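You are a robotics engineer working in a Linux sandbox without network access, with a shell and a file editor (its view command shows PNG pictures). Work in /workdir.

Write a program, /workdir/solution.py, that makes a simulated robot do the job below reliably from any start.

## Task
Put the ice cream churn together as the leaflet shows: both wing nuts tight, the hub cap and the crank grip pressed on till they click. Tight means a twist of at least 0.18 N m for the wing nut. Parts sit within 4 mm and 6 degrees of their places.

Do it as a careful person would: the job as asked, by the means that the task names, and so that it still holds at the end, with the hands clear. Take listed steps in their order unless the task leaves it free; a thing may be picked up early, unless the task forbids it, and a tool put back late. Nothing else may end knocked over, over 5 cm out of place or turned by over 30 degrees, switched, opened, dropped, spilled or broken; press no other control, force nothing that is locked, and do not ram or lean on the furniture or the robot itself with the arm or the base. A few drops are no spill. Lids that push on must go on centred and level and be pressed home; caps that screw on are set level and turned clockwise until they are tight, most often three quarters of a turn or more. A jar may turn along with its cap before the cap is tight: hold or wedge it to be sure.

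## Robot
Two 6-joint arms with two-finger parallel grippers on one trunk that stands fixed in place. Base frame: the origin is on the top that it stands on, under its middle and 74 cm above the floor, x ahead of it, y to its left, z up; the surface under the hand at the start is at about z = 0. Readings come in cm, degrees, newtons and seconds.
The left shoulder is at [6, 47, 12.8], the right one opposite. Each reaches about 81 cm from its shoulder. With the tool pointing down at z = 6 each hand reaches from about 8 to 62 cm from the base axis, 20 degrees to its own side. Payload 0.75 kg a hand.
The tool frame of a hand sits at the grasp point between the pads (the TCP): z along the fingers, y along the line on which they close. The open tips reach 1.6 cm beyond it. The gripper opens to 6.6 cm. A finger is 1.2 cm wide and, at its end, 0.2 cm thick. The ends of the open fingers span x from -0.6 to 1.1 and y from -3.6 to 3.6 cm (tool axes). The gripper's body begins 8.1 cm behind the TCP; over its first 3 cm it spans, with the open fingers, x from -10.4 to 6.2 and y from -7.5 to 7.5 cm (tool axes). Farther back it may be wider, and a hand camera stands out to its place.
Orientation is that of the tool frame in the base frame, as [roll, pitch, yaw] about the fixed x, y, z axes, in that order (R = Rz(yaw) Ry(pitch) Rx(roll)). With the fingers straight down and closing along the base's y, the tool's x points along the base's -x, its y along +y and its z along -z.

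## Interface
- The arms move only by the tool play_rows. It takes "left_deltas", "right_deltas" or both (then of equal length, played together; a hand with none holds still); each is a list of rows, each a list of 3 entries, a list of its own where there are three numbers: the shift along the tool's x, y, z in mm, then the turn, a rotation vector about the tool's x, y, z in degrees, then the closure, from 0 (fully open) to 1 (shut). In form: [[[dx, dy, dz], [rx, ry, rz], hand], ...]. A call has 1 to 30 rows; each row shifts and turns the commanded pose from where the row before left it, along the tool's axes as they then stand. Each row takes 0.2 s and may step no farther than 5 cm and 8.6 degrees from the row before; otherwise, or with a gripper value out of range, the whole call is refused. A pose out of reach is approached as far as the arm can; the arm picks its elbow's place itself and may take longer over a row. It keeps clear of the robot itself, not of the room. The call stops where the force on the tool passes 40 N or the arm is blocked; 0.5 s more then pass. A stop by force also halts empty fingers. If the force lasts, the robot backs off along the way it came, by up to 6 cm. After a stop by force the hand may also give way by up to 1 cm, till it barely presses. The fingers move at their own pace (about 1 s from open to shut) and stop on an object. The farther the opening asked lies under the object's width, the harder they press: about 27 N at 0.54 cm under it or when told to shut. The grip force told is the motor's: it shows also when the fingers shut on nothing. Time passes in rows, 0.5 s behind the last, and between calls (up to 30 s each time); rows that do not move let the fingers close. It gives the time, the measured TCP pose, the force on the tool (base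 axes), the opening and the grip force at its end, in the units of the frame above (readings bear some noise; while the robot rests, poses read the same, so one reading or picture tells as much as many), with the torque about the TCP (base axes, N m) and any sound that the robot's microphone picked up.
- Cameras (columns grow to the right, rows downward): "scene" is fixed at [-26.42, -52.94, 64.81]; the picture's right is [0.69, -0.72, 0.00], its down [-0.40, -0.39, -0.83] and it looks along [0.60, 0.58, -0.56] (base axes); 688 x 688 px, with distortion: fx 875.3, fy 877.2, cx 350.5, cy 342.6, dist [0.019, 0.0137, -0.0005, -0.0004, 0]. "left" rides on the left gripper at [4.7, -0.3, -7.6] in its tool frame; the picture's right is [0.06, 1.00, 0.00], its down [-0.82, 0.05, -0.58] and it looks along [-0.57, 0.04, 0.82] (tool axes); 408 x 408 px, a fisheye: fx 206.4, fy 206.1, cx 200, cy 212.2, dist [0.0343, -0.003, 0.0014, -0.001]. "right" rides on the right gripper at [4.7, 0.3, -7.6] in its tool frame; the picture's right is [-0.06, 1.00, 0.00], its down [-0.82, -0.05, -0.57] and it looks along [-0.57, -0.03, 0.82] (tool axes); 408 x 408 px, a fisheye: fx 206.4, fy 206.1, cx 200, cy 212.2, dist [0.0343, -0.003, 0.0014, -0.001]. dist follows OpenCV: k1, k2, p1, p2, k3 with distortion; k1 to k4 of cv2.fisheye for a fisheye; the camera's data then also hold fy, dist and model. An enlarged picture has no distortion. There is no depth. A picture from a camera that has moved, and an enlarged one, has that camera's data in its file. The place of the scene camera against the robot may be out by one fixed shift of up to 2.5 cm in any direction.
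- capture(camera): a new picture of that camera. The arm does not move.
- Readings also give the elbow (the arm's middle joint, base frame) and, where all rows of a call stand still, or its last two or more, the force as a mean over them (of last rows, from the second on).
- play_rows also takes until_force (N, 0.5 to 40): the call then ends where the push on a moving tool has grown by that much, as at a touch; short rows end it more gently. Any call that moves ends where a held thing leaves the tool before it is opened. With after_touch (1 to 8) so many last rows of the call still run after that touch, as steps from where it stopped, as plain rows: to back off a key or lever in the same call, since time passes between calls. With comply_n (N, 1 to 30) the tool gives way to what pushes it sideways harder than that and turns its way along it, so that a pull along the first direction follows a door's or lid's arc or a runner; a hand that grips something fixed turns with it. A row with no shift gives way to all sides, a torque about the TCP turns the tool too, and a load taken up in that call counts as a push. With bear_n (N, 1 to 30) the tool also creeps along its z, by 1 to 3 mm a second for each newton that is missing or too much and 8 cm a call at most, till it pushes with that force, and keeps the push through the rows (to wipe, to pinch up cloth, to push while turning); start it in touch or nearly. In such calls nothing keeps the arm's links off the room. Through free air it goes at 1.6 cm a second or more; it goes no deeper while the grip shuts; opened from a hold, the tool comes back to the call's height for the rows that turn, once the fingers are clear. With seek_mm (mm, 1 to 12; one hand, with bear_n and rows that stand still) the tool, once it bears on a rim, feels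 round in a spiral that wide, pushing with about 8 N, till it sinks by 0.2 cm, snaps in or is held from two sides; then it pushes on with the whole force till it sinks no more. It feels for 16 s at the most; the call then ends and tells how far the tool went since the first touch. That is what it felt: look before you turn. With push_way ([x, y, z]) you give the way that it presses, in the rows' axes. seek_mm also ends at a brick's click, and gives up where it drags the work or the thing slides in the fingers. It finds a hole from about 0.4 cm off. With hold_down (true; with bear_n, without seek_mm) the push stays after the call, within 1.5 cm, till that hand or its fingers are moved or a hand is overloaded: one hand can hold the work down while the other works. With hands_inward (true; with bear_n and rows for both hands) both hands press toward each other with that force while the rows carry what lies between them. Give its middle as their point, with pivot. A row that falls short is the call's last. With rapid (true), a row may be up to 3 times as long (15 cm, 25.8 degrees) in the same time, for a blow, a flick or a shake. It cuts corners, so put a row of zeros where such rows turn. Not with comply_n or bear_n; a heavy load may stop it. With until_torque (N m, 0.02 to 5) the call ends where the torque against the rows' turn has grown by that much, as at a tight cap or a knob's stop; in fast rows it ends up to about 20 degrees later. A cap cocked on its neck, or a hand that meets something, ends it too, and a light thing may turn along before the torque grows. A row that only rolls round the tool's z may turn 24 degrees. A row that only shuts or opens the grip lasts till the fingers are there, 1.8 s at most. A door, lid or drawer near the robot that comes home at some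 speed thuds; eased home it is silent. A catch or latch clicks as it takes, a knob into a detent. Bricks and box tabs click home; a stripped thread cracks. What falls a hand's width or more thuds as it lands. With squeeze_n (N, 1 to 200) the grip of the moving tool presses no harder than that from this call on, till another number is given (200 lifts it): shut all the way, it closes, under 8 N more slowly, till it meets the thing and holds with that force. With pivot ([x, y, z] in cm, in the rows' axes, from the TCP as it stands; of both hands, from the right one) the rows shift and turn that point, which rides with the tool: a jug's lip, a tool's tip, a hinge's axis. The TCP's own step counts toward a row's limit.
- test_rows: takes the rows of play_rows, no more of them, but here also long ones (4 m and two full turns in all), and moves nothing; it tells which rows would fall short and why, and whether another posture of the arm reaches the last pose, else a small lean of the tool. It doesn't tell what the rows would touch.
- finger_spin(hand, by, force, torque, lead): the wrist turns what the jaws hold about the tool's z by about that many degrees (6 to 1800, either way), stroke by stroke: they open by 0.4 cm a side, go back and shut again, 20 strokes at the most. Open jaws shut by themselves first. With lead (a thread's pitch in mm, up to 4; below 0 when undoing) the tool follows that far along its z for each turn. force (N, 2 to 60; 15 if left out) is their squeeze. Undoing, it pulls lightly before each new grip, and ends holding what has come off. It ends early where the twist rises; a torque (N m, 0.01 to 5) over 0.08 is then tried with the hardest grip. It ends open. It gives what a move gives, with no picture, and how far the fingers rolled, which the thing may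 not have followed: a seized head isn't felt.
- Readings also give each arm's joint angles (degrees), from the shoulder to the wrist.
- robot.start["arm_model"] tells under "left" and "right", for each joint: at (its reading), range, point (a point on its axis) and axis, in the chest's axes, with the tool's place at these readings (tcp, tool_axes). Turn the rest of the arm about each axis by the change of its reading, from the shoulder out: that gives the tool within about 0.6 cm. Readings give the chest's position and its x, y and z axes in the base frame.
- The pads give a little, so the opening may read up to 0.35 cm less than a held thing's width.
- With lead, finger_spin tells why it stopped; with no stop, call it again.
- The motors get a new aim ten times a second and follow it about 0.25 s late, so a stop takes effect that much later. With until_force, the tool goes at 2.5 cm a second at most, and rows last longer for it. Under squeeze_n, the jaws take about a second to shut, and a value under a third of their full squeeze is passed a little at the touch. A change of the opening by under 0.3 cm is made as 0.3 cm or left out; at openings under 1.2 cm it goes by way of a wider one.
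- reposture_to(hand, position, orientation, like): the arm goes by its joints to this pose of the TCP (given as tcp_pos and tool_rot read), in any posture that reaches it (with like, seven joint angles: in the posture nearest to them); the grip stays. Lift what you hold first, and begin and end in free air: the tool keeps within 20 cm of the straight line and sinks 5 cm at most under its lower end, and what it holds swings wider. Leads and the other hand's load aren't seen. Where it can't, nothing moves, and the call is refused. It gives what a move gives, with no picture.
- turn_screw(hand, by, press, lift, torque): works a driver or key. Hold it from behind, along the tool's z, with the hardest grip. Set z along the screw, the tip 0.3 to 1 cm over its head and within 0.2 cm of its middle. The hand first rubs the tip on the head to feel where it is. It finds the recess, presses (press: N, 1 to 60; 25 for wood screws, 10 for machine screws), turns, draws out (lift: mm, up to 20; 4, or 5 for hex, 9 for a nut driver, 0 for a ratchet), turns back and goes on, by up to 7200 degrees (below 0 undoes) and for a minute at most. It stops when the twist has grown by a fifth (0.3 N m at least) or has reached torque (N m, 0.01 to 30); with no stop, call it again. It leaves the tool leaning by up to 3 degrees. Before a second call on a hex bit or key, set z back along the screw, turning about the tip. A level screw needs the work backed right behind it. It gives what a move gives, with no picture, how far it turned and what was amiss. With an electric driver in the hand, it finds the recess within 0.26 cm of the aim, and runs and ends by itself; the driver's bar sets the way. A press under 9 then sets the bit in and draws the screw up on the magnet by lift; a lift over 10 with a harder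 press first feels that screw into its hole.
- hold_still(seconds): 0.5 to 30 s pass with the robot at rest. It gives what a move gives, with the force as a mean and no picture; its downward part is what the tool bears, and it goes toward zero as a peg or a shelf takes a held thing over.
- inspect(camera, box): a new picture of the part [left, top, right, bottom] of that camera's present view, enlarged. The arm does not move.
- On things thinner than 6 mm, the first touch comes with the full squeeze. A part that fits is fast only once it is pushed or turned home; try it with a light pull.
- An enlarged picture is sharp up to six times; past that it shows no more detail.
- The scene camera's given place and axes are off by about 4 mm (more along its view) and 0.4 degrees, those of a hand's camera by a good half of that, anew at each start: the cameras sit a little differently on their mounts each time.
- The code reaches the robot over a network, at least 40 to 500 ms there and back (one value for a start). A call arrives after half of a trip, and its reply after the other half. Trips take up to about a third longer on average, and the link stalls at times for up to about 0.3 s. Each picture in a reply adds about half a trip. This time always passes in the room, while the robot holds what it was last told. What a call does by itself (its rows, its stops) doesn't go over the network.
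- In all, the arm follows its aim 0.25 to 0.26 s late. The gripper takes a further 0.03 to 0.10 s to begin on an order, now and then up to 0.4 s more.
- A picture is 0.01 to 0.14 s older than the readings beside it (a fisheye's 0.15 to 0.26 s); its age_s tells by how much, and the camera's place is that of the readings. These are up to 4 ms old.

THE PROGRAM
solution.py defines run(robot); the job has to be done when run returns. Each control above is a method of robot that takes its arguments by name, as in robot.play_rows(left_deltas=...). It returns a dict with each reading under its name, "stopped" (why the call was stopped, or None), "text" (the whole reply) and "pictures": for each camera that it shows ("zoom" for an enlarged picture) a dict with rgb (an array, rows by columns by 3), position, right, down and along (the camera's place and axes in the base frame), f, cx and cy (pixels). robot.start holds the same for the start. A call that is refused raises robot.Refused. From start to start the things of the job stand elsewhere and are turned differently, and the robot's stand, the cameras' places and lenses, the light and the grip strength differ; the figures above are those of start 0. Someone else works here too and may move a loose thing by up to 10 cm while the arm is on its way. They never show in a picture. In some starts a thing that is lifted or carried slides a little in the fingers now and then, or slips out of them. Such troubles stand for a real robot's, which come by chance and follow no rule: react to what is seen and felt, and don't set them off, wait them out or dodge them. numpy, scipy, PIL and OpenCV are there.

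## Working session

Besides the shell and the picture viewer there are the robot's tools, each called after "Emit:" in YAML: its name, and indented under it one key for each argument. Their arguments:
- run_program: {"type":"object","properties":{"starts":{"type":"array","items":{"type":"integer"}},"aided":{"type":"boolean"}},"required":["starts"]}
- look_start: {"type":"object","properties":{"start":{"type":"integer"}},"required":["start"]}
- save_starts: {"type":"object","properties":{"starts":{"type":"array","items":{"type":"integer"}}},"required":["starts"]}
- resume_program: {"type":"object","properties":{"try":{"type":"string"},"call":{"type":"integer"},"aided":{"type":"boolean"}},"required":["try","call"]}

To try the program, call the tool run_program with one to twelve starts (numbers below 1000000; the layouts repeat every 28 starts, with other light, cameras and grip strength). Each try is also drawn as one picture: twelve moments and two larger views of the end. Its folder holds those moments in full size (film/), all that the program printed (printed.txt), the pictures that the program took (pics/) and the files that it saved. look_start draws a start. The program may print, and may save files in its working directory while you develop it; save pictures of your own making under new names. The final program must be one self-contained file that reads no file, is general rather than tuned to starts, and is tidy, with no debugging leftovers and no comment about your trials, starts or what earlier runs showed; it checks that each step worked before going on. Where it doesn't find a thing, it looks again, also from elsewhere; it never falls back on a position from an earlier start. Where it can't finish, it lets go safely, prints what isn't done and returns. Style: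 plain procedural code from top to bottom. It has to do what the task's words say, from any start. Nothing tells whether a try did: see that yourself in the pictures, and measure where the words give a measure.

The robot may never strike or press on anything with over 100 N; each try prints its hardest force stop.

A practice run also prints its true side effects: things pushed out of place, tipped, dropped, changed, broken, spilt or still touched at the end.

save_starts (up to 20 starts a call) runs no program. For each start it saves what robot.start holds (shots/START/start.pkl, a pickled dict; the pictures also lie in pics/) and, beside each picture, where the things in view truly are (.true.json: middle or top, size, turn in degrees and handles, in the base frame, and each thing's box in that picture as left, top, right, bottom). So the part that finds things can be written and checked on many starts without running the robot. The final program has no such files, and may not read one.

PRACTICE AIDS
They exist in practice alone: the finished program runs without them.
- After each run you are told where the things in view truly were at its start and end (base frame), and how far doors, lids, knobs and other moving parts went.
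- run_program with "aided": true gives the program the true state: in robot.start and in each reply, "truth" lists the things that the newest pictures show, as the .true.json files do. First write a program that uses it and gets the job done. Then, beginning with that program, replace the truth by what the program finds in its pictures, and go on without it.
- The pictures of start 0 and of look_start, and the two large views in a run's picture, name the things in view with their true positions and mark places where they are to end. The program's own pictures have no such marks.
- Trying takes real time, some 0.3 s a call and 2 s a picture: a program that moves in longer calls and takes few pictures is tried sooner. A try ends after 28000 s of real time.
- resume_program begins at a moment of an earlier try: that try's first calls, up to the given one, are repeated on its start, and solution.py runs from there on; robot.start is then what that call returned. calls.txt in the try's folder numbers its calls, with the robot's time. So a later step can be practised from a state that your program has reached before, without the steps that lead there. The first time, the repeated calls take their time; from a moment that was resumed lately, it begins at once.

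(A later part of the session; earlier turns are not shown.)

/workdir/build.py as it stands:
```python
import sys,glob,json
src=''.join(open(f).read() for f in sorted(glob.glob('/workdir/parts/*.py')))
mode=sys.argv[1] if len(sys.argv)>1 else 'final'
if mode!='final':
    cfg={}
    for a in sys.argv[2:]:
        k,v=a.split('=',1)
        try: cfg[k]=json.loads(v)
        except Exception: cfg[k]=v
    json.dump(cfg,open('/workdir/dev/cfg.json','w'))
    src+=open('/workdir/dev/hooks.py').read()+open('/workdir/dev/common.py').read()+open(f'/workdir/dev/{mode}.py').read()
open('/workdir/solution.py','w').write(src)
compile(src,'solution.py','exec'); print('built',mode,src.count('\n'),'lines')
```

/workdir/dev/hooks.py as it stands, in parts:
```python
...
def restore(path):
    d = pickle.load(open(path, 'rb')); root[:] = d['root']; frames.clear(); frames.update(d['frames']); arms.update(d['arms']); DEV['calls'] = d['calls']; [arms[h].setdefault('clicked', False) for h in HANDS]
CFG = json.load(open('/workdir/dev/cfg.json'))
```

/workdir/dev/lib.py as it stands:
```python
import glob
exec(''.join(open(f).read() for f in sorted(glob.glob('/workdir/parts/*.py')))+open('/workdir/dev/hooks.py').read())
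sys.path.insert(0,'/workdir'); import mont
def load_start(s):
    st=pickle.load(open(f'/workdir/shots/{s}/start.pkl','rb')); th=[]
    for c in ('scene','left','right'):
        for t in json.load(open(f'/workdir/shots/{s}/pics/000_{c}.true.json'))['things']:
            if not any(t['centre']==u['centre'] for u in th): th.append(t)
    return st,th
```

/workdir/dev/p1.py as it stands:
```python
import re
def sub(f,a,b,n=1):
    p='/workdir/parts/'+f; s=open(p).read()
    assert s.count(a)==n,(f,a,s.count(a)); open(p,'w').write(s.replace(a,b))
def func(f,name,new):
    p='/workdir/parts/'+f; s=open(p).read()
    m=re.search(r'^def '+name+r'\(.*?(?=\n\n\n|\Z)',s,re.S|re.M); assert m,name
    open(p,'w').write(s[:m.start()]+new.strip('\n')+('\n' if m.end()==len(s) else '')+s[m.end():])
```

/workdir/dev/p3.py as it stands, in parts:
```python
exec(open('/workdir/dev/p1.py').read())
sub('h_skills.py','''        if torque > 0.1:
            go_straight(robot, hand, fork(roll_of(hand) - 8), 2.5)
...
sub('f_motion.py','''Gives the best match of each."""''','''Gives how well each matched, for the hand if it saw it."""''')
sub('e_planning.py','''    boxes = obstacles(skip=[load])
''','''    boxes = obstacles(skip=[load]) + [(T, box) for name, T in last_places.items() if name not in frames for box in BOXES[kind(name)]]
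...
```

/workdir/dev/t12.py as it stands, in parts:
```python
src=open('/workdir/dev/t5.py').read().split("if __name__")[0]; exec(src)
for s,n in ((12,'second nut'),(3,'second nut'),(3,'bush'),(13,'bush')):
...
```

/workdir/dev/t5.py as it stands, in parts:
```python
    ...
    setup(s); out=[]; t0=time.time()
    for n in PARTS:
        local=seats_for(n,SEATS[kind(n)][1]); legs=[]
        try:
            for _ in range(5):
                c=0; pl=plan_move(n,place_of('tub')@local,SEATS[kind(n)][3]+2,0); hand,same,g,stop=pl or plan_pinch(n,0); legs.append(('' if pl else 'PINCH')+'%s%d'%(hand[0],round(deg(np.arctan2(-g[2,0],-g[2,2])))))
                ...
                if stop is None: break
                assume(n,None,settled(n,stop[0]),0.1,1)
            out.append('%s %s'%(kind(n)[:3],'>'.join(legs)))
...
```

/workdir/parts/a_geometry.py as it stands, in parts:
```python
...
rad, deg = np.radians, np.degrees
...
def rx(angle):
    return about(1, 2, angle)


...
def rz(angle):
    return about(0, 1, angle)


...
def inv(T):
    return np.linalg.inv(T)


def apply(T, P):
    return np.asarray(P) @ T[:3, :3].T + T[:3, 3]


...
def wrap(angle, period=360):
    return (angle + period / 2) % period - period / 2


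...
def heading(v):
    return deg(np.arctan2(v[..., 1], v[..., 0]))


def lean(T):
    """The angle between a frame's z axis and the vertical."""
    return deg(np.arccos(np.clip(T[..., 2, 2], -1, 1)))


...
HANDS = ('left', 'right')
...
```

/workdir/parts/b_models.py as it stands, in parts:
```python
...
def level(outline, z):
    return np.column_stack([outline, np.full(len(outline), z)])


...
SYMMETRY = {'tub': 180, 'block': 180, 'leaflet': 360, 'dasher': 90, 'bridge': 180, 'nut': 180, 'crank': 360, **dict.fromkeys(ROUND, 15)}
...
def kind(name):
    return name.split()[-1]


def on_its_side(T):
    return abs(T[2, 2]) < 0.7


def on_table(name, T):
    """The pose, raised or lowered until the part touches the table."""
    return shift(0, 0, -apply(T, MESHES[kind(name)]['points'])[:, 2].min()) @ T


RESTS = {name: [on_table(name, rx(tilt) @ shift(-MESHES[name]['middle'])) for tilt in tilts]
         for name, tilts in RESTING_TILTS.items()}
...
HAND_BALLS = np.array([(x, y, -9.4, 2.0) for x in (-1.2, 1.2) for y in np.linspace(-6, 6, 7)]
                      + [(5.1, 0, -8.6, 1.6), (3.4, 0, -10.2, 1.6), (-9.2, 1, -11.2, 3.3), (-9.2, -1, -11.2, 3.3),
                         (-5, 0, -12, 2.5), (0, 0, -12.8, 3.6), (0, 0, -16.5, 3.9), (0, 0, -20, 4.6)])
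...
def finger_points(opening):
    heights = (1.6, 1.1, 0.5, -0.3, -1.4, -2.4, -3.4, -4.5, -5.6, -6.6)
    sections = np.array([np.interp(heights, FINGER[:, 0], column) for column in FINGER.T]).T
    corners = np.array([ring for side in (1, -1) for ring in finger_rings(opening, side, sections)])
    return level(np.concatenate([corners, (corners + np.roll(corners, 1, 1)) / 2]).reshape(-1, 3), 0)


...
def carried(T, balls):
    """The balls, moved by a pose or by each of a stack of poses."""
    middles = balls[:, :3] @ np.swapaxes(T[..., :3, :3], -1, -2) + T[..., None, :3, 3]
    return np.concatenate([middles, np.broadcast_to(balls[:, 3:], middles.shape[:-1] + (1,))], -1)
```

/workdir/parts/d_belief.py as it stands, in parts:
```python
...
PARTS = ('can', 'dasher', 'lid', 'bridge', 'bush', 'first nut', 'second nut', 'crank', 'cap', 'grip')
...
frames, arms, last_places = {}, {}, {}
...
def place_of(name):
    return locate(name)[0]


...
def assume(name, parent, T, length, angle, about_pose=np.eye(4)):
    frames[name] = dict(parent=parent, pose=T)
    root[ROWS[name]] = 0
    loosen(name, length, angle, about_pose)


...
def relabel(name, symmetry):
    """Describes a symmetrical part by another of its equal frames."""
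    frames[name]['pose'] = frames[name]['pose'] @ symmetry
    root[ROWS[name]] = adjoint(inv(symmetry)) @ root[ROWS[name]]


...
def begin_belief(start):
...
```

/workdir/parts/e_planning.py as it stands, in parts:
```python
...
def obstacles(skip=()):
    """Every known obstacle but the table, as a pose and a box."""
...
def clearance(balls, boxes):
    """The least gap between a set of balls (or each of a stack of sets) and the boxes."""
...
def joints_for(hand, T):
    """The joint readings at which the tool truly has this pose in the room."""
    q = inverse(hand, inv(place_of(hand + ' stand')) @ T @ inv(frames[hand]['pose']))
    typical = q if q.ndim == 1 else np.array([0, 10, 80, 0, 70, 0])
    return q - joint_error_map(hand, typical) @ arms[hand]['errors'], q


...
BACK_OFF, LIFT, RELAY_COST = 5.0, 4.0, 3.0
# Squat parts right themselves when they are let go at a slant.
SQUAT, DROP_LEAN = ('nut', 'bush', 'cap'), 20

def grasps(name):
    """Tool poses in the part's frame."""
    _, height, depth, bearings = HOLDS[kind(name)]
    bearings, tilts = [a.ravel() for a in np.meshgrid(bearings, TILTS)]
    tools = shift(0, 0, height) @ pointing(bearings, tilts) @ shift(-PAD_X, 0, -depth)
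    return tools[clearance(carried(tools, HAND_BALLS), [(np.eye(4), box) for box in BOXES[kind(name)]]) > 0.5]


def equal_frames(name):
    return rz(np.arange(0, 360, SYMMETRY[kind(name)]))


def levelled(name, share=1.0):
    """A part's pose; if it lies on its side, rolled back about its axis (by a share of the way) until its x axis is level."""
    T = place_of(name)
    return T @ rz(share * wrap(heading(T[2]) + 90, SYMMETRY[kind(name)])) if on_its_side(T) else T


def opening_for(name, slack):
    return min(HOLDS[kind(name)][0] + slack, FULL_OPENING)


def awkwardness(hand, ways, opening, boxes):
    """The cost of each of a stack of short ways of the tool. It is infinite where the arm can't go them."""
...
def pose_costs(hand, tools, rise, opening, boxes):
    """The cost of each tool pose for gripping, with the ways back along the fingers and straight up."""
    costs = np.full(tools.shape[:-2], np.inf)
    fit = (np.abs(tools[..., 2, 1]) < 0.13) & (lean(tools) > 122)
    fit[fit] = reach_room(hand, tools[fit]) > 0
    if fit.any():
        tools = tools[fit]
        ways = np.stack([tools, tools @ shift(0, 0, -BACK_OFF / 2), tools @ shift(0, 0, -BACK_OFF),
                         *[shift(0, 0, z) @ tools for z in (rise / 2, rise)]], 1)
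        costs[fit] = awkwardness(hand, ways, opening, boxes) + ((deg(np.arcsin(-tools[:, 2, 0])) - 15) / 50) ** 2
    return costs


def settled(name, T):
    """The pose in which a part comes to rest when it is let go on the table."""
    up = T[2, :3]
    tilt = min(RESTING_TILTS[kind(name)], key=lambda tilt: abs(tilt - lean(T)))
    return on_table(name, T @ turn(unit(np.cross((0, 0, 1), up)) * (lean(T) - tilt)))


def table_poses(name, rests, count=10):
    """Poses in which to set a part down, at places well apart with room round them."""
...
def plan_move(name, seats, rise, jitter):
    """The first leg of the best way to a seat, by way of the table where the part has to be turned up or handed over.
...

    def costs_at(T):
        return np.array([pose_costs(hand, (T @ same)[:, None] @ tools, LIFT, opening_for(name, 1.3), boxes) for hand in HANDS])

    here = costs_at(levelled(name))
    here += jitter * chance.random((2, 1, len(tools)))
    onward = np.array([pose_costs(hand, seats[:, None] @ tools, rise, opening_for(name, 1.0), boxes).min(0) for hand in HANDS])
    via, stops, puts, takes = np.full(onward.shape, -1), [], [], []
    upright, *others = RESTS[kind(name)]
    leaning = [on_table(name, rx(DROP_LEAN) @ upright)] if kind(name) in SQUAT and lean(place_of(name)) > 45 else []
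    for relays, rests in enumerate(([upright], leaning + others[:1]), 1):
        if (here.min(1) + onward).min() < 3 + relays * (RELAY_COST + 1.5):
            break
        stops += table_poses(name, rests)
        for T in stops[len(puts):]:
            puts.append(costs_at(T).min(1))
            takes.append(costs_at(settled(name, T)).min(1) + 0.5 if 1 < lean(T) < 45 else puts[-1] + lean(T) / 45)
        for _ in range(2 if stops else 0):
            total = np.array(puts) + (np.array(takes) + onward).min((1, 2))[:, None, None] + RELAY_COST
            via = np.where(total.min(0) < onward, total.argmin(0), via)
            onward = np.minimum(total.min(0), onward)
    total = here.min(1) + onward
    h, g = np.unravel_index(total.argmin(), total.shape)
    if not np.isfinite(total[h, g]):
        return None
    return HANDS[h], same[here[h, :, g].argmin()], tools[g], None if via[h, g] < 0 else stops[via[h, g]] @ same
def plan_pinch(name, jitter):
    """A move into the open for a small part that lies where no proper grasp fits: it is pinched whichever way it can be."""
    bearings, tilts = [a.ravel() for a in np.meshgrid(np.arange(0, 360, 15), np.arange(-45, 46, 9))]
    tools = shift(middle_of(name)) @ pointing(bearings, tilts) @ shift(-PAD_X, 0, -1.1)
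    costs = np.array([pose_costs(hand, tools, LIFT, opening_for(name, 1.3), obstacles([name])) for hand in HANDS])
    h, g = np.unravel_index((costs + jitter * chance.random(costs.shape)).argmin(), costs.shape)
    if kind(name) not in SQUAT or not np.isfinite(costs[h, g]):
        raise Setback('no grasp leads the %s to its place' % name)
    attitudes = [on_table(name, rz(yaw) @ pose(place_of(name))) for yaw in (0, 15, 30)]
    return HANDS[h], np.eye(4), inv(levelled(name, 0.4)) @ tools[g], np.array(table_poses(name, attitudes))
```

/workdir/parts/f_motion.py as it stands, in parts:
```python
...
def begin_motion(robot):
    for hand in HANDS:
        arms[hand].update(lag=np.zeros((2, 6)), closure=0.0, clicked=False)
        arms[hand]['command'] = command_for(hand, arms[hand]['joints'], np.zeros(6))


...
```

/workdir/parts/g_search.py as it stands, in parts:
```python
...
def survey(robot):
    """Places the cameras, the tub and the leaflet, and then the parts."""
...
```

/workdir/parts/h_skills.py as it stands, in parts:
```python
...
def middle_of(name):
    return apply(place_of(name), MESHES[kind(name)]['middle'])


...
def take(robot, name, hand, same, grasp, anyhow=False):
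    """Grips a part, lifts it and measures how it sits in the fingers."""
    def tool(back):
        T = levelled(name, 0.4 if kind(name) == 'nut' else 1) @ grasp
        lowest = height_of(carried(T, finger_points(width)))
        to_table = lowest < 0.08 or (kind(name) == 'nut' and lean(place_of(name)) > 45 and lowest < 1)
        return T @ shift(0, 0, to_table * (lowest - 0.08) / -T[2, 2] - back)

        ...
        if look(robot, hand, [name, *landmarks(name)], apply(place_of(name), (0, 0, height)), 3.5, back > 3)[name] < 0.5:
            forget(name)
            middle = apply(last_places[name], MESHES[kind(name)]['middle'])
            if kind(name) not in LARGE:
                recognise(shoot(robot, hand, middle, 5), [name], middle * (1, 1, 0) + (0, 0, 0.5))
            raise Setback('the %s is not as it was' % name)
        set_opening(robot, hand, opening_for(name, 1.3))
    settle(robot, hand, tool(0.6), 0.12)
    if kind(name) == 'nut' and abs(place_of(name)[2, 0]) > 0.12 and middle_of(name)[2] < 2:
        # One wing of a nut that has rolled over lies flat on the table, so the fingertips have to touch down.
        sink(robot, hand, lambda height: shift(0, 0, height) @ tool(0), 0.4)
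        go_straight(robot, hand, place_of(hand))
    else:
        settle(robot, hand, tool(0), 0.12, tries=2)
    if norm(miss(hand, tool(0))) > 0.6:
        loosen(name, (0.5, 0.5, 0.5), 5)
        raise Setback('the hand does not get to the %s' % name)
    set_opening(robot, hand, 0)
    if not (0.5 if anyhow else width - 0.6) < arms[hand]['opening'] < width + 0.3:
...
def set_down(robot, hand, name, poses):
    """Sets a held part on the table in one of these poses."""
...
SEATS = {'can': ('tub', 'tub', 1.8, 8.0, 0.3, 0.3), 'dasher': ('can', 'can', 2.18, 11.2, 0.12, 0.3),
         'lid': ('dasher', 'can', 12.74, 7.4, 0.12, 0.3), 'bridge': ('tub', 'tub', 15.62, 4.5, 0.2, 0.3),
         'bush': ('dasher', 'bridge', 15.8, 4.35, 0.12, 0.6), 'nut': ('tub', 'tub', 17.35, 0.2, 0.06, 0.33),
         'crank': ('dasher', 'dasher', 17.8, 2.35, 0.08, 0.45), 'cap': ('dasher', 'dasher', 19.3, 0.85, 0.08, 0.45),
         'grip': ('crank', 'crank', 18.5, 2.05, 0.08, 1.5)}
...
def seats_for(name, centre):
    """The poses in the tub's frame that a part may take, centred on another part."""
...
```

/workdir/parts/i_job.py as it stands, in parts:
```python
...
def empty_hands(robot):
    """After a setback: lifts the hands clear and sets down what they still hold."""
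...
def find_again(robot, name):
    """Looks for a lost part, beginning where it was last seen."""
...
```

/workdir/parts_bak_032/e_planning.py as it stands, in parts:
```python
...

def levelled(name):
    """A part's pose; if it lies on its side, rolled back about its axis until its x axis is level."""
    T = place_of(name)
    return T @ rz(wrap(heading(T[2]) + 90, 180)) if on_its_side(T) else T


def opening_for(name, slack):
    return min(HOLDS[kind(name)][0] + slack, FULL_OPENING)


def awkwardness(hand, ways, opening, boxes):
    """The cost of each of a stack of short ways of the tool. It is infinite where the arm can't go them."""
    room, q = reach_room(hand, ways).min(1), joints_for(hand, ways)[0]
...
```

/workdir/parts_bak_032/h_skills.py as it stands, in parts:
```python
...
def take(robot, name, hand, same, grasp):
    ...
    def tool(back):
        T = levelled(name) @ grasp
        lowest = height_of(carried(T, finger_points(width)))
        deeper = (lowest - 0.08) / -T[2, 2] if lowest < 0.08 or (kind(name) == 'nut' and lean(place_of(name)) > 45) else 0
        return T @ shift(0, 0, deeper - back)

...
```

Emit:
run_program:
  starts: [3,9,12,16]
  aided: true

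```text
start 3: the program ran to its end; ended at 543 s after 290 calls; force stops 0; side effects: none; picture: runs/034_start3/film.png
truly, at the start (base frame, cm): churn tub middle [29.8, 0.8, 8.8], turned -81.0 degrees; freezer can middle [17.0, 34.8, 5.8], turned -71.0 degrees; dasher middle [46.3, 37.1, 9.0], turned 122.0 degrees; can lid middle [12.1, 0.9, 1.2], turned 59.0 degrees; churn bridge middle [10.2, -17.4, 0.6], turned -118.0 degrees; brass bush middle [13.2, 22.2, 1.1], turned 5.0 degrees; churn crank middle [24.3, -42.9, 1.4], turned 44.0 degrees; wing nut middle [27.9, -23.9, 0.8], turned -52.0 degrees; wing nut middle [10.5, -34.2, 0.8], turned -123.0 degrees; hub cap middle [34.2, -20.1, 0.9], turned -47.0 degrees; crank grip middle [22.6, -16.6, 1.2], turned -27.0 degrees; pump collar middle [32.8, -54.0, 1.7], turned -90.0 degrees; square pump jar middle [34.8, -63.0, 5.3], turned -84.0 degrees; ice cream churn leaflet middle [56.7, 2.1, 13.3], turned -89.0 degrees; dasher block middle [36.8, 24.5, 1.2], turned -90.0 degrees; dosing cup middle [23.3, -61.0, 2.6], turned -90.0 degrees
truly, at the end (base frame, cm): churn tub middle [29.8, 0.8, 8.8], turned -81.0 degrees; freezer can middle [17.0, 34.8, 5.8], turned -71.0 degrees; dasher middle [46.3, 37.1, 9.0], turned 122.0 degrees; can lid middle [12.1, 0.9, 1.2], turned 59.0 degrees; churn bridge middle [10.2, -17.4, 0.6], turned -118.0 degrees; brass bush middle [13.2, 22.2, 1.1], turned 5.0 degrees; churn crank middle [24.3, -42.9, 1.4], turned 44.0 degrees; wing nut middle [45.3, -27.2, 0.7], turned -165.0 degrees; wing nut middle [10.5, -34.2, 0.8], turned -123.0 degrees; hub cap middle [34.2, -20.1, 0.9], turned -47.0 degrees; crank grip middle [22.6, -16.6, 1.2], turned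 -27.0 degrees; ice cream churn leaflet middle [56.7, 2.1, 13.3], turned -89.0 degrees; pump collar middle [32.8, -54.0, 1.7], turned -90.0 degrees; square pump jar middle [34.8, -63.0, 5.3], turned -84.0 degrees; dosing cup middle [23.3, -61.0, 2.6], turned -90.0 degrees
cycle 0 right tilt -70 roll 0 lean 90 askew 2 [0.14 0.01 1.1 ] -> 2 [0.13 0.01 1.12] open 3.47
cycle 1 right tilt -54 roll -18 lean 90 askew 2 [0.42 0.   1.69] -> 2 [0.41 0.   1.72] open 3.47
cycle 2 setback the fingers missed the first nut roll 18
cycle 3 setback the fingers missed the first nut roll 16
cycle 4 left tilt -54 roll 18 lean 90 askew 4 [0.32 0.04 1.69] -> 4 [0.32 0.04 1.69] open 3.47
cycle 5 right tilt -54 roll -17 lean 91 askew 1 [0.39 0.   1.59] -> 1 [0.39 0.   1.59] open 3.47
cycle 6 setback the fingers missed the first nut roll 17

start 9: the program ran to its end; ended at 469 s after 275 calls; force stops 0; side effects: none; picture: runs/034_start9/film.png
truly, at the start (base frame, cm): churn tub middle [16.5, 2.6, 8.8], turned 97.0 degrees; freezer can middle [33.3, 6.9, 5.8], turned 8.0 degrees; dasher middle [29.1, 14.8, 9.0], turned 10.0 degrees; can lid middle [16.6, 25.6, 1.2], turned 65.0 degrees; churn bridge middle [43.7, -24.7, 0.6], turned 107.0 degrees; brass bush middle [14.4, 17.0, 1.1], turned -81.0 degrees; churn crank middle [14.2, -33.9, 1.4], turned 145.0 degrees; wing nut middle [28.0, 22.4, 0.8], turned -69.0 degrees; wing nut middle [26.2, -14.2, 0.8], turned 0.0 degrees; hub cap middle [6.6, -13.1, 0.9], turned 166.0 degrees; crank grip middle [34.2, -2.6, 1.2], turned -20.0 degrees; pump collar middle [32.8, -49.0, 1.7], turned -90.0 degrees; ice cream churn leaflet middle [56.3, 9.3, 13.3], turned -90.0 degrees; dasher block middle [36.8, 29.5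, 1.2], turned -90.0 degrees; square pump jar middle [34.8, -58.0, 5.3], turned -84.0 degrees; dosing cup middle [23.3, -56.0, 2.6], turned -90.0 degrees
truly, at the end (base frame, cm): churn tub middle [16.5, 2.6, 8.8], turned 97.0 degrees; freezer can middle [33.3, 6.9, 5.8], turned 8.0 degrees; dasher middle [29.1, 14.8, 9.0], turned 10.0 degrees; can lid middle [16.6, 25.6, 1.2], turned 65.0 degrees; churn bridge middle [43.7, -24.7, 0.6], turned 107.0 degrees; brass bush middle [14.4, 17.0, 1.1], turned -81.0 degrees; churn crank middle [14.2, -33.9, 1.4], turned 145.0 degrees; wing nut middle [28.0, 22.4, 0.8], turned -69.0 degrees; wing nut middle [26.3, -22.6, 0.7], turned 44.0 degrees; hub cap middle [6.6, -13.1, 0.9], turned 166.0 degrees; crank grip middle [34.2, -2.6, 1.2], turned -20.0 degrees; pump collar middle [32.8, -49.0, 1.7], turned -90.0 degrees; dosing cup middle [23.3, -56.0, 2.6], turned -90.0 degrees; square pump jar middle [34.8, -58.0, 5.3], turned -84.0 degrees; ice cream churn leaflet middle [56.3, 9.3, 13.3], turned -90.0 degrees
cycle 0 right tilt -54 roll 1 lean 90 askew 1 [0.25 0.01 1.22] -> 1 [0.24 0.01 1.24] open 3.52
cycle 1 right tilt -54 roll -18 lean 90 askew 2 [ 0.25 -0.    1.87] -> 1 [0.25 0.   1.87] open 3.48
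cycle 2 right tilt -54 roll -18 lean 90 askew 2 [0.19 0.   1.75] -> 1 [0.2  0.01 1.73] open 3.48
cycle 3 setback the fingers missed the first nut roll -18
cycle 4 right tilt -54 roll -18 lean 90 askew 1 [0.2  0.   1.69] -> 1 [0.2  0.01 1.67] open 3.48
cycle 5 right tilt -54 roll 18 lean 90 askew 6 [0.4  0.01 1.78] -> 6 [0.39 0.02 1.77] open 3.48
cycle 6 setback the first nut is not as it was roll -0

start 12: the program ran to its end; ended at 299 s after 196 calls; force stops 6, the hardest at 56 N; side effects: none; picture: runs/034_start12/film.png
truly, at the start (base frame, cm): churn tub middle [18.1, -0.9, 8.8], turned -16.0 degrees; freezer can middle [44.1, 10.3, 5.8], turned -179.0 degrees; dasher middle [14.7, 28.7, 9.0], turned -5.0 degrees; can lid middle [31.4, 21.1, 1.2], turned -120.0 degrees; churn bridge middle [35.1, -25.4, 0.6], turned -106.0 degrees; brass bush middle [34.3, 12.6, 1.1], turned 160.0 degrees; churn crank middle [25.5, -25.8, 1.4], turned -52.0 degrees; wing nut middle [14.0, -25.0, 0.8], turned 114.0 degrees; wing nut middle [16.9, -39.9, 0.8], turned 20.0 degrees; hub cap middle [41.1, -9.8, 0.9], turned 173.0 degrees; crank grip middle [43.3, -4.8, 1.2], turned -147.0 degrees; dasher block middle [41.8, 24.5, 1.2], turned -90.0 degrees; pump collar middle [37.8, -54.0, 1.7], turned -90.0 degrees; dosing cup middle [28.3, -61.0, 2.6], turned -90.0 degrees; square pump jar middle [39.8, -63.0, 5.3], turned -84.0 degrees
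truly, at the end (base frame, cm): churn tub middle [18.1, -0.9, 8.8], turned -16.0 degrees; freezer can middle [44.1, 10.3, 5.8], turned -179.0 degrees; can lid middle [31.4, 21.1, 1.2], turned -120.0 degrees; churn bridge middle [35.1, -25.4, 0.6], turned -106.0 degrees; brass bush middle [34.3, 12.6, 1.1], turned 160.0 degrees; wing nut middle [8.1, -15.6, 0.7], turned 90.0 degrees; wing nut middle [16.9, -39.9, 0.8], turned 20.0 degrees; hub cap middle [41.1, -9.8, 0.9], turned 173.0 degrees; crank grip middle [43.3, -4.8, 1.2], turned -147.0 degrees
cycle 0 right tilt -54 roll -0 lean 90 askew 2 [0.23 0.01 1.26] -> 2 [0.23 0.01 1.25] open 3.49
cycle 1 setback stopped in row 3 (right hand): the force on the tool passed its limit at 46 N (the readings are from after the stop); the commanded pose is now the measured one roll -18
cycle 2 setback stopped in row 4 (right hand): the force on the tool passed its limit at 44 N (the readings are from after the stop); the commanded pose is now the measured one roll -18
cycle 3 setback stopped in row 3 (right hand): the force on the tool passed its limit at 56 N (the readings are from after the stop); the commanded pose is now the measured one roll -18
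cycle 4 setback stopped in row 3 (right hand): the force on the tool passed its limit at 44 N (the readings are from after the stop); the commanded pose is now the measured one roll -18
cycle 5 setback stopped in row 2 (right hand): the force on the tool passed its limit at 53 N (the readings are from after the stop); the commanded pose is now the measured one roll -18
cycle 6 setback stopped in row 3 (right hand): the force on the tool passed its limit at 52 N (the readings are from after the stop); the commanded pose is now the measured one roll -18

start 16: the program ran to its end; ended at 523 s after 315 calls; force stops 0; side effects: none; picture: runs/034_start16/film.png
truly, at the start (base frame, cm): churn tub middle [24.5, 6.7, 8.8], turned -1.0 degrees; freezer can middle [29.6, 20.7, 5.8], turned 97.0 degrees; dasher middle [38.3, 10.1, 9.0], turned -74.0 degrees; can lid middle [25.6, 31.8, 1.2], turned 107.0 degrees; churn bridge middle [44.0, -30.6, 0.6], turned -49.0 degrees; brass bush middle [45.3, 8.5, 1.1], turned 12.0 degrees; churn crank middle [32.8, -10.6, 1.4], turned -35.0 degrees; wing nut middle [24.8, -14.9, 0.8], turned -124.0 degrees; wing nut middle [49.5, 3.4, 0.8], turned 70.0 degrees; hub cap middle [19.4, -34.2, 0.9], turned -36.0 degrees; crank grip middle [46.2, -15.0, 1.2], turned 13.0 degrees; dasher block middle [41.8, 29.5, 1.2], turned -90.0 degrees; ice cream churn leaflet middle [62.7, 5.0, 13.3], turned -90.0 degrees; pump collar middle [37.8, -49.0, 1.7], turned -90.0 degrees; dosing cup middle [28.3, -56.0, 2.6], turned -90.0 degrees
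truly, at the end (base frame, cm): churn tub middle [24.5, 6.7, 8.8], turned -1.0 degrees; freezer can middle [29.6, 20.7, 5.8], turned 97.0 degrees; dasher middle [38.3, 10.1, 9.0], turned -74.0 degrees; can lid middle [25.6, 31.8, 1.2], turned 107.0 degrees; churn bridge middle [44.0, -30.6, 0.6], turned -49.0 degrees; brass bush middle [45.3, 8.5, 1.1], turned 12.0 degrees; churn crank middle [32.8, -10.6, 1.4], turned -35.0 degrees; wing nut middle [20.5, -15.6, 0.7], turned -135.0 degrees; wing nut middle [49.5, 3.4, 0.8], turned 70.0 degrees; hub cap middle [19.4, -34.2, 0.9], turned -36.0 degrees; crank grip middle [46.2, -15.0, 1.2], turned 13.0 degrees; pump stand middle [32.3, -75.0, 1.5], turned -90.0 degrees; dosing cup middle [28.3, -56.0, 2.6], turned -90.0 degrees; square pump jar middle [39.8, -58.0, 5.3], turned -84.0 degrees; pump collar middle [37.8, -49.0, 1.7], turned -90.0 degrees
cycle 0 right tilt -54 roll -1 lean 89 askew 0 [0.27 0.01 1.21] -> 0 [0.27 0.01 1.2 ] open 3.50
cycle 1 left tilt -54 roll 18 lean 90 askew 2 [0.23 0.02 1.84] -> 2 [0.21 0.02 1.85] open 3.46
cycle 2 left tilt -54 roll -18 lean 90 askew 7 [0.44 0.02 1.75] -> 7 [0.44 0.02 1.75] open 3.46
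cycle 3 left tilt -54 roll 17 lean 90 askew 2 [0.14 0.01 1.75] -> 2 [0.15 0.01 1.74] open 3.46
cycle 4 left tilt -54 roll 18 lean 90 askew 2 [0.28 0.01 1.79] -> 2 [0.27 0.01 1.8 ] open 3.46
cycle 5 left tilt -54 roll 18 lean 90 askew 2 [0.35 0.01 1.88] -> 2 [0.35 0.01 1.87] open 3.46
cycle 6 left tilt -54 roll 18 lean 90 askew 0 [0.24 0.01 1.88] -> 0 [0.24 0.01 1.88] open 3.46
```

```bash
cd /workdir/runs; grep -v ' pic \|stops so far: ., the hardest at .. N.\] {}$' 034_start12/log.txt | sed -n '/cycle 0/,/cycle 4/p' | cut -c1-170; grep -v ' pic \|recognise' 034_start3/log.txt | sed -n '/cycle 0/,/cycle 4/p' | cut -c1-170; sed -n '/cycle 5/,$p' 034_start9/log.txt | cut -c1-170 | head -20
```

```text
cycle 0 right tilt -54 roll -0 lean 90 askew 2 [0.23 0.01 1.26] -> 2 [0.23 0.01 1.25] open 3.49
[122]    sink 0.00 [0.08 0.15 0.05] 5.25
[123]    sink -0.25 [0.1  0.15 0.29] 16.92
[137] play_rows stopped: stopped in row 3 (right hand): the force on the tool passed its limit at 46 N (the readings are from after the stop); the commanded pose is now t
cycle 1 setback stopped in row 3 (right hand): the force on the tool passed its limit at 46 N (the readings are from after the stop); the commanded pose is now the measur
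[149] play_rows stopped: stopped in row 4 (right hand): the force on the tool passed its limit at 44 N (the readings are from after the stop); the commanded pose is now t
cycle 2 setback stopped in row 4 (right hand): the force on the tool passed its limit at 44 N (the readings are from after the stop); the commanded pose is now the measur
[161] play_rows stopped: stopped in row 3 (right hand): the force on the tool passed its limit at 56 N (the readings are from after the stop); the commanded pose is now t
cycle 3 setback stopped in row 3 (right hand): the force on the tool passed its limit at 56 N (the readings are from after the stop); the commanded pose is now the measur
[172] play_rows stopped: stopped in row 3 (right hand): the force on the tool passed its limit at 44 N (the readings are from after the stop); the commanded pose is now t
cycle 4 setback stopped in row 3 (right hand): the force on the tool passed its limit at 44 N (the readings are from after the stop); the commanded pose is now the measur
cycle 0 right tilt -70 roll 0 lean 90 askew 2 [0.14 0.01 1.1 ] -> 2 [0.13 0.01 1.12] open 3.47
[100]    sink 0.00 [ 0.13 -0.08 -0.07] 3.07
[101]    sink -0.25 [0.13 0.13 0.2 ] 1.8
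[123]    sink -0.05 [-0.09  0.11  0.21] 3.13
cycle 1 right tilt -54 roll -18 lean 90 askew 2 [0.42 0.   1.69] -> 2 [0.41 0.   1.72] open 3.47
[140]    sink 0.00 [ 0.05 -0.02 -0.02] 2.16
[141]    sink -0.25 [0.05 0.07 0.24] 3.16
[160]    sink -0.05 [-0.25 -0.02  0.17] 3.48
cycle 2 setback the fingers missed the first nut roll 18
[185]    sink -0.05 [-0.16 -0.02  0.19] 8.74
cycle 3 setback the fingers missed the first nut roll 16
[208]    sink -0.05 [-0.07 -0.    0.2 ] 9.29
cycle 4 left tilt -54 roll 18 lean 90 askew 4 [0.32 0.04 1.69] -> 4 [0.32 0.04 1.69] open 3.47
cycle 5 right tilt -54 roll 18 lean 90 askew 6 [0.4  0.01 1.78] -> 6 [0.39 0.02 1.77] open 3.48
[257]   pic 123 right camera f206 tub 0.76 crank 0.78 first nut 0.73
[257]   pic 124 right camera f569 first nut 0.71
[257]   pic 125 scene f3515 tub 0.74 bridge 0.77 first nut 0.73
[259]    sink 0.00 [-0.06  0.01  0.  ] 3.44
[260]    sink -0.25 [ 0.02 -0.09  0.06] 5.55
[261]    sink -0.50 [ 0.07 -0.13  0.18] 7.85
[267]   pic 126 right camera f206 tub 0.76 crank 0.80 first nut 0.49
[267]   pic 127 right camera f802 first nut 0.26
[267]   pic 128 scene f3517 tub 0.77 bridge 0.79 first nut 0.32
[272]   pic 129 right camera f206 tub 0.74 crank 0.80 first nut 0.44
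[272]   pic 130 right camera f755 first nut 0.27
[272]   pic 131 scene f3517 tub 0.75 bridge 0.79 first nut 0.30
[273]   recognise right camera [ 26.07 -22.15   0.5 ] first nut 0.65
[273]   pic 132
cycle 6 setback the first nut is not as it was roll -0
[275] == checkpoint end sim 469 s, real 353 s
```

```bash
cd /workdir; sed -n '/sink -0.25/,/cycle 1/p' runs/034_start12/log.txt | cut -c1-400; ls runs/034_start12/film | head -30; python - <<'E'
exec(open('/workdir/dev/lib.py').read())
restore('/workdir/runs/034_start12/ck_end.pkl')
name='first nut'; print(place_of(name))
tools,same,boxes=grasps(name),equal_frames(name),obstacles([name])
tl=deg(np.arctan2(-tools[:,2,0],-tools[:,2,2]))
c=np.array([pose_costs(h,(levelled(name)@same)[:,None]@tools,LIFT,4.9,boxes) for h in HANDS])+((np.abs(tl)-50)/10)**2
h,s,g=np.unravel_index(c.argmin(),c.shape); hand=HANDS[h]; relabel(name,same[s])
T=levelled(name,0.4)@tools[g]; print(hand,tl[g],T,joints_for(hand,T))
B=carried(T,HAND_BALLS); print(np.column_stack([B,B[:,2]-B[:,3]])[[0,6,7,13,14,15,16,17,18,19,20,21]], clearance(B,boxes))
F=carried(T,finger_points(4.86)); print(F[np.argsort(F[:,2])[:6]])
E
```

```text
[123]    sink -0.25 [0.1  0.15 0.29] 16.92
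[129]   pic 60 right camera f206 tub 0.65 first nut 0.62
[129]   pic 61 right camera f789 first nut 0.73
[129]   pic 62 scene f4180 tub 0.74 first nut 0.70
[134]   pic 63 right camera f206 tub 0.64 first nut 0.65
[134]   pic 64 right camera f772 first nut 0.73
[134]   pic 65 scene f4182 tub 0.73 first nut 0.71
[137] play_rows stopped: stopped in row 3 (right hand): the force on the tool passed its limit at 46 N (the readings are from after the stop); the commanded pose is now the measured one ['stops so far: 1, the hardest at 46 N', 'stopped in row 3 (right hand): the force on the tool passed its limit at 46 N (the readings are from after the stop); the commanded pose is now the measured one'] {}
cycle 1 setback stopped in row 3 (right hand): the force on the tool passed its limit at 46 N (the readings are from after the stop); the commanded pose is now the measured one roll -18
00_0s.png
01_22s.png
02_42s.png
03_55s.png
04_70s.png
05_91s.png
06_110s.png
07_137s.png
08_164s.png
09_225s.png
10_265s.png
11_299s.png
[[  0.     0.01   1.     7.14]
 [  0.95   0.31  -0.   -15.63]
 [ -0.31   0.95  -0.01   0.72]
 [  0.     0.     0.     1.  ]]
right -53.99999999999999 [[  0.8   -0.    -0.6    8.98]
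 [ -0.11  -0.98  -0.15 -15.42]
 [ -0.58   0.19  -0.79   1.86]
 [  0.     0.     0.     1.  ]] (array([  67.22,   31.68,  102.64,   30.79,   72.31, -124.47]), array([  67.21,   32.13,  102.56,   31.23,   72.97, -125.95]))
[[ 13.62  -8.     8.87   2.     6.87]
 [ 13.59 -19.79  11.11   2.     9.11]
 [ 15.55  -8.27   7.47   2.     5.47]
 [ 15.52 -20.06   9.71   2.     7.71]
 [ 18.19 -14.72   5.68   1.6    4.08]
 [ 17.78 -14.29   7.93   1.6    6.33]
 [  8.25 -13.7   16.27   3.3   12.97]
 [  8.25 -11.74  15.9    3.3   12.6 ]
 [ 12.1  -13.08  14.26   2.5   11.76]
 [ 16.59 -13.52  11.97   3.6    8.37]
 [ 18.8  -12.97  14.9    3.9   11.  ]
 [ 20.88 -12.46  17.66   4.6   13.06]] -0.6931765798022855
[[  8.75 -13.35  -0.38   0.  ]
 [  8.75 -13.36  -0.38   0.  ]
 [  8.75 -13.37  -0.38   0.  ]
 [  9.13 -13.07  -0.09   0.  ]
 [  8.34 -13.3   -0.08   0.  ]
 [  8.34 -13.32  -0.07   0.  ]]
```

View /workdir/runs/034_start12/film.png

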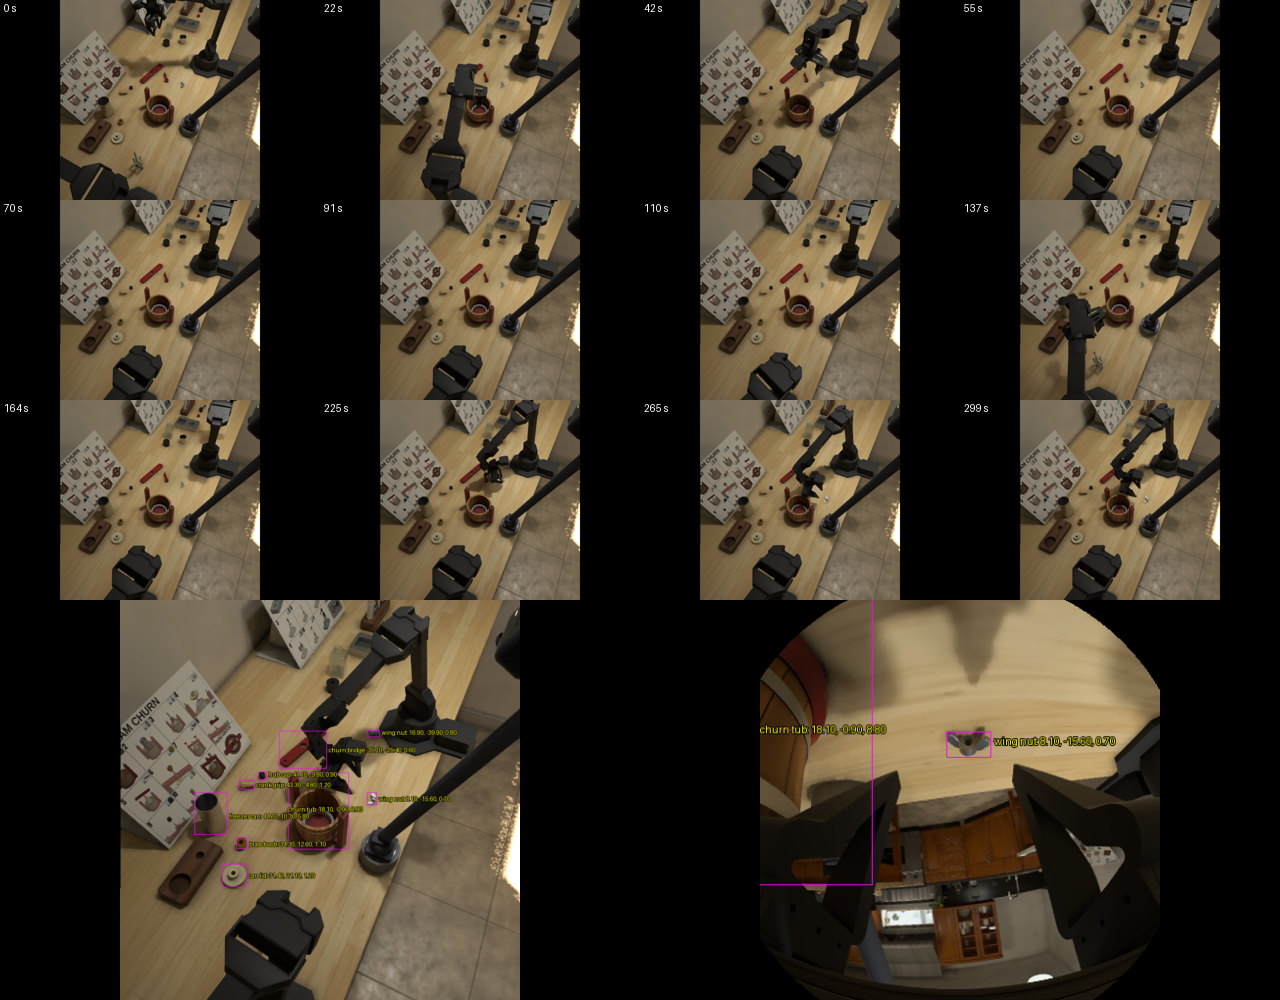

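```bash
cd /workdir; cat > dev/p4.py <<'E'
exec(open('/workdir/dev/p1.py').read())
func('e_planning.py','levelled','''
def levelled(name):
    """The frame in which a part is gripped: its pose, but if it lies on its side, rolled back until its x axis is level.
    A nut keeps some of its roll, so that the fingers meet its wings squarely enough."""
    T, share = place_of(name), 0.4 if kind(name) == 'nut' else 1
    return T @ rz(share * wrap(heading(T[2]) + 90, SYMMETRY[kind(name)])) if on_its_side(T) else T


def wing_down(name):
    """Is it a nut with a wing's tip flat on the table? Only upright fingers that touch the table get hold of that."""
    return kind(name) == 'nut' and apply(place_of(name), [(1.78, 0, 1.4), (-1.78, 0, 1.4)])[:, 2].min() < 0.55
''')
sub('e_planning.py',"inv(levelled(name, 0.4))","inv(levelled(name))")
sub('e_planning.py',"(np.abs(tools[..., 2, 1]) < 0.13)","(np.abs(tools[..., 2, 1]) < 0.22)")
sub('e_planning.py',"""        costs[fit] = awkwardness(hand, ways, opening, boxes) + ((deg(np.arcsin(-tools[:, 2, 0])) - 15) / 50) ** 2
""","""        tilt, roll = deg(np.arcsin(-tools[:, 2, :2])).T
        costs[fit] = awkwardness(hand, ways, opening, boxes) + ((tilt - 15) / 50) ** 2 + (roll / 6) ** 2
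""")
sub('e_planning.py',"""    def costs_at(T):
        return np.array([pose_costs(hand, (T @ same)[:, None] @ tools, LIFT, opening_for(name, 1.3), boxes) for hand in HANDS])

    here = costs_at(levelled(name))
""","""    def costs_at(T):
        return np.array([pose_costs(hand, (T @ same)[:, None] @ tools, LIFT, opening_for(name, 1.3), boxes) for hand in HANDS])

    def slant_costs(T):
        return ((180 - lean((T @ same)[:, None] @ tools)) / 10) ** 2

    here = costs_at(levelled(name)) + wing_down(name) * slant_costs(place_of(name))
""")
sub('e_planning.py',"""            puts.append(costs_at(T).min(1))
            takes.append(costs_at(settled(name, T)).min(1) + 0.5 if 1 < lean(T) < 45 else puts[-1] + lean(T) / 45)
""","""            costs = costs_at(T)
            puts.append(costs.min(1))
            if 1 < lean(T) < 45:
                costs = costs_at(settled(name, T))
            elif on_its_side(T) and kind(name) == 'nut':
                costs = costs + slant_costs(T) + 3
            takes.append(costs.min(1) + lean(T) / 45)
""")
sub('e_planning.py',"('nut', 'bush', 'cap'), 20","('nut', 'bush', 'cap'), 25")
sub('h_skills.py',"T = levelled(name, 0.4 if kind(name) == 'nut' else 1) @ grasp","T = levelled(name) @ grasp")
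sub('h_skills.py',"""    if kind(name) == 'nut' and abs(place_of(name)[2, 0]) > 0.12 and middle_of(name)[2] < 2:
        # One wing of a nut that has rolled over lies flat on the table, so the fingertips have to touch down.
""","""    if wing_down(name):
""")
E
python dev/p4.py
python - <<'E'
p='/workdir/dev/t5.py'; s=open(p).read()
s=s.replace("assume(n,None,settled(n,stop[0]),0.1,1)","T=settled(n,stop[0]); assume(n,None,on_table(n,T@rz(18)) if kind(n)=='nut' and on_its_side(T) else T,0.1,1)")
s=s.replace("for n in PARTS:\n","for n in PARTS:\n        if kind(n)!='nut' and len(sys.argv)>2: assume(n,'tub',seats_for(n,SEATS[kind(n)][1])[0],0.1,1) if PARTS.index(n)<5 else 0; continue\n        if len(sys.argv)>3: frames[n]['pose']=on_table(n,place_of(n)@rz(18))\n")
open(p,'w').write(s)
E
cat > dev/xl.py <<'E'
def askew(name):
    T=frames[name]['pose']; return deg(np.arccos(abs(T[1,0]))), apply(T,(0,0,1.4))
def main(robot):
    begin_belief(robot.start); begin_motion(robot); survey(robot); rng=np.random.default_rng(0)
    for k in range(CFG.get('n',8)):
        name='first nut'; roll=0
        try:
            if name not in frames: find_again(robot,name)
            plan=plan_move(name,place_of('tub')@seats_for(name,'tub'),2.2,0)
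            hand,same,g,stops=plan or plan_pinch(name,0); tl=deg(np.arctan2(-g[2,0],-g[2,2]))
            roll=deg(np.arcsin(place_of(name)[2,0])); ln=lean(place_of(name))
            take(robot,name,hand,same,g,not plan); a=askew(name)
            print('cycle',k,hand,'tilt %.0f roll %.0f lean %.0f'%(tl,roll,ln),'askew %.0f'%a[0],a[1],'open %.2f'%arms[hand]['opening'],None if stops is None else round(lean(stops[0])))
            if stops is None:
                P=np.array([on_table(name,rz(30*k)@T@S) for T in table_poses(name,[RESTS['nut'][1],on_table(name,rx(60)@RESTS['nut'][0])][1*(ln<45):][:1],6) for S in equal_frames(name)]); P[:,:3,3]=np.repeat([T[:3,3] for T in table_poses(name,[RESTS['nut'][1],on_table(name,rx(60)@RESTS['nut'][0])][1*(ln<45):][:1],6)],2,0)
                stops=P[rng.permutation(len(P))[:30]]
            set_down(robot,hand,name,stops)
        except Setback as e:
            print('cycle',k,'setback',e,'roll %.0f'%roll); empty_hands(robot)
E
python build.py xl n=10; (python dev/t5.py "range(0,28,3)" n > /tmp/t5a.txt 2>&1 &); python dev/t5.py "range(1,28,3)" n r > /tmp/t5b.txt 2>&1; cat /tmp/t5a.txt /tmp/t5b.txt
```

```text
built xl 2125 lines
0 3s nut r52|s0|nut r52|s0
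3 14s nut r52|s0|nut PINCHr63>l80>l10|s0
6 2s nut l-45|s0|nut r-38|s0
9 7s nut l-54|s0|nut r80>r10|s0
12 18s nut r-54|s0|nut PINCHr-117>l100>l80>l10|s6
15 18s nut l-110>l80>l10|s0|nut r-70>r36|s0
18 8s nut r-62>r10|s0|nut r52|s0
21 3s nut r52|s0|nut r52|s0
24 15s nut l-70>l10|s0|nut r-70>l10|s0
27 24s nut r100>r80>r10|s12|nut r110>r80>r10|s0
1 14s nut l80>l10|s0|nut r80>l10|s0
4 18s nut r110>r80>r10|s0|nut l-45|s0
7 13s nut l80>l10|s0|nut l80>l10|s0
10 14s nut l80>r10|s0|nut r80>r20|s12
13 13s nut r80>r10|s6|nut r80>r28|s18
16 14s nut r80>l10|s0|nut l80>l10|s0
19 19s nut l-100>l80>l10|s0|nut r80>l10|s0
22 13s nut r80>l10|s12|nut l80>l10|s0
25 12s nut l80>l10|s0|nut l80>l10|s0
```

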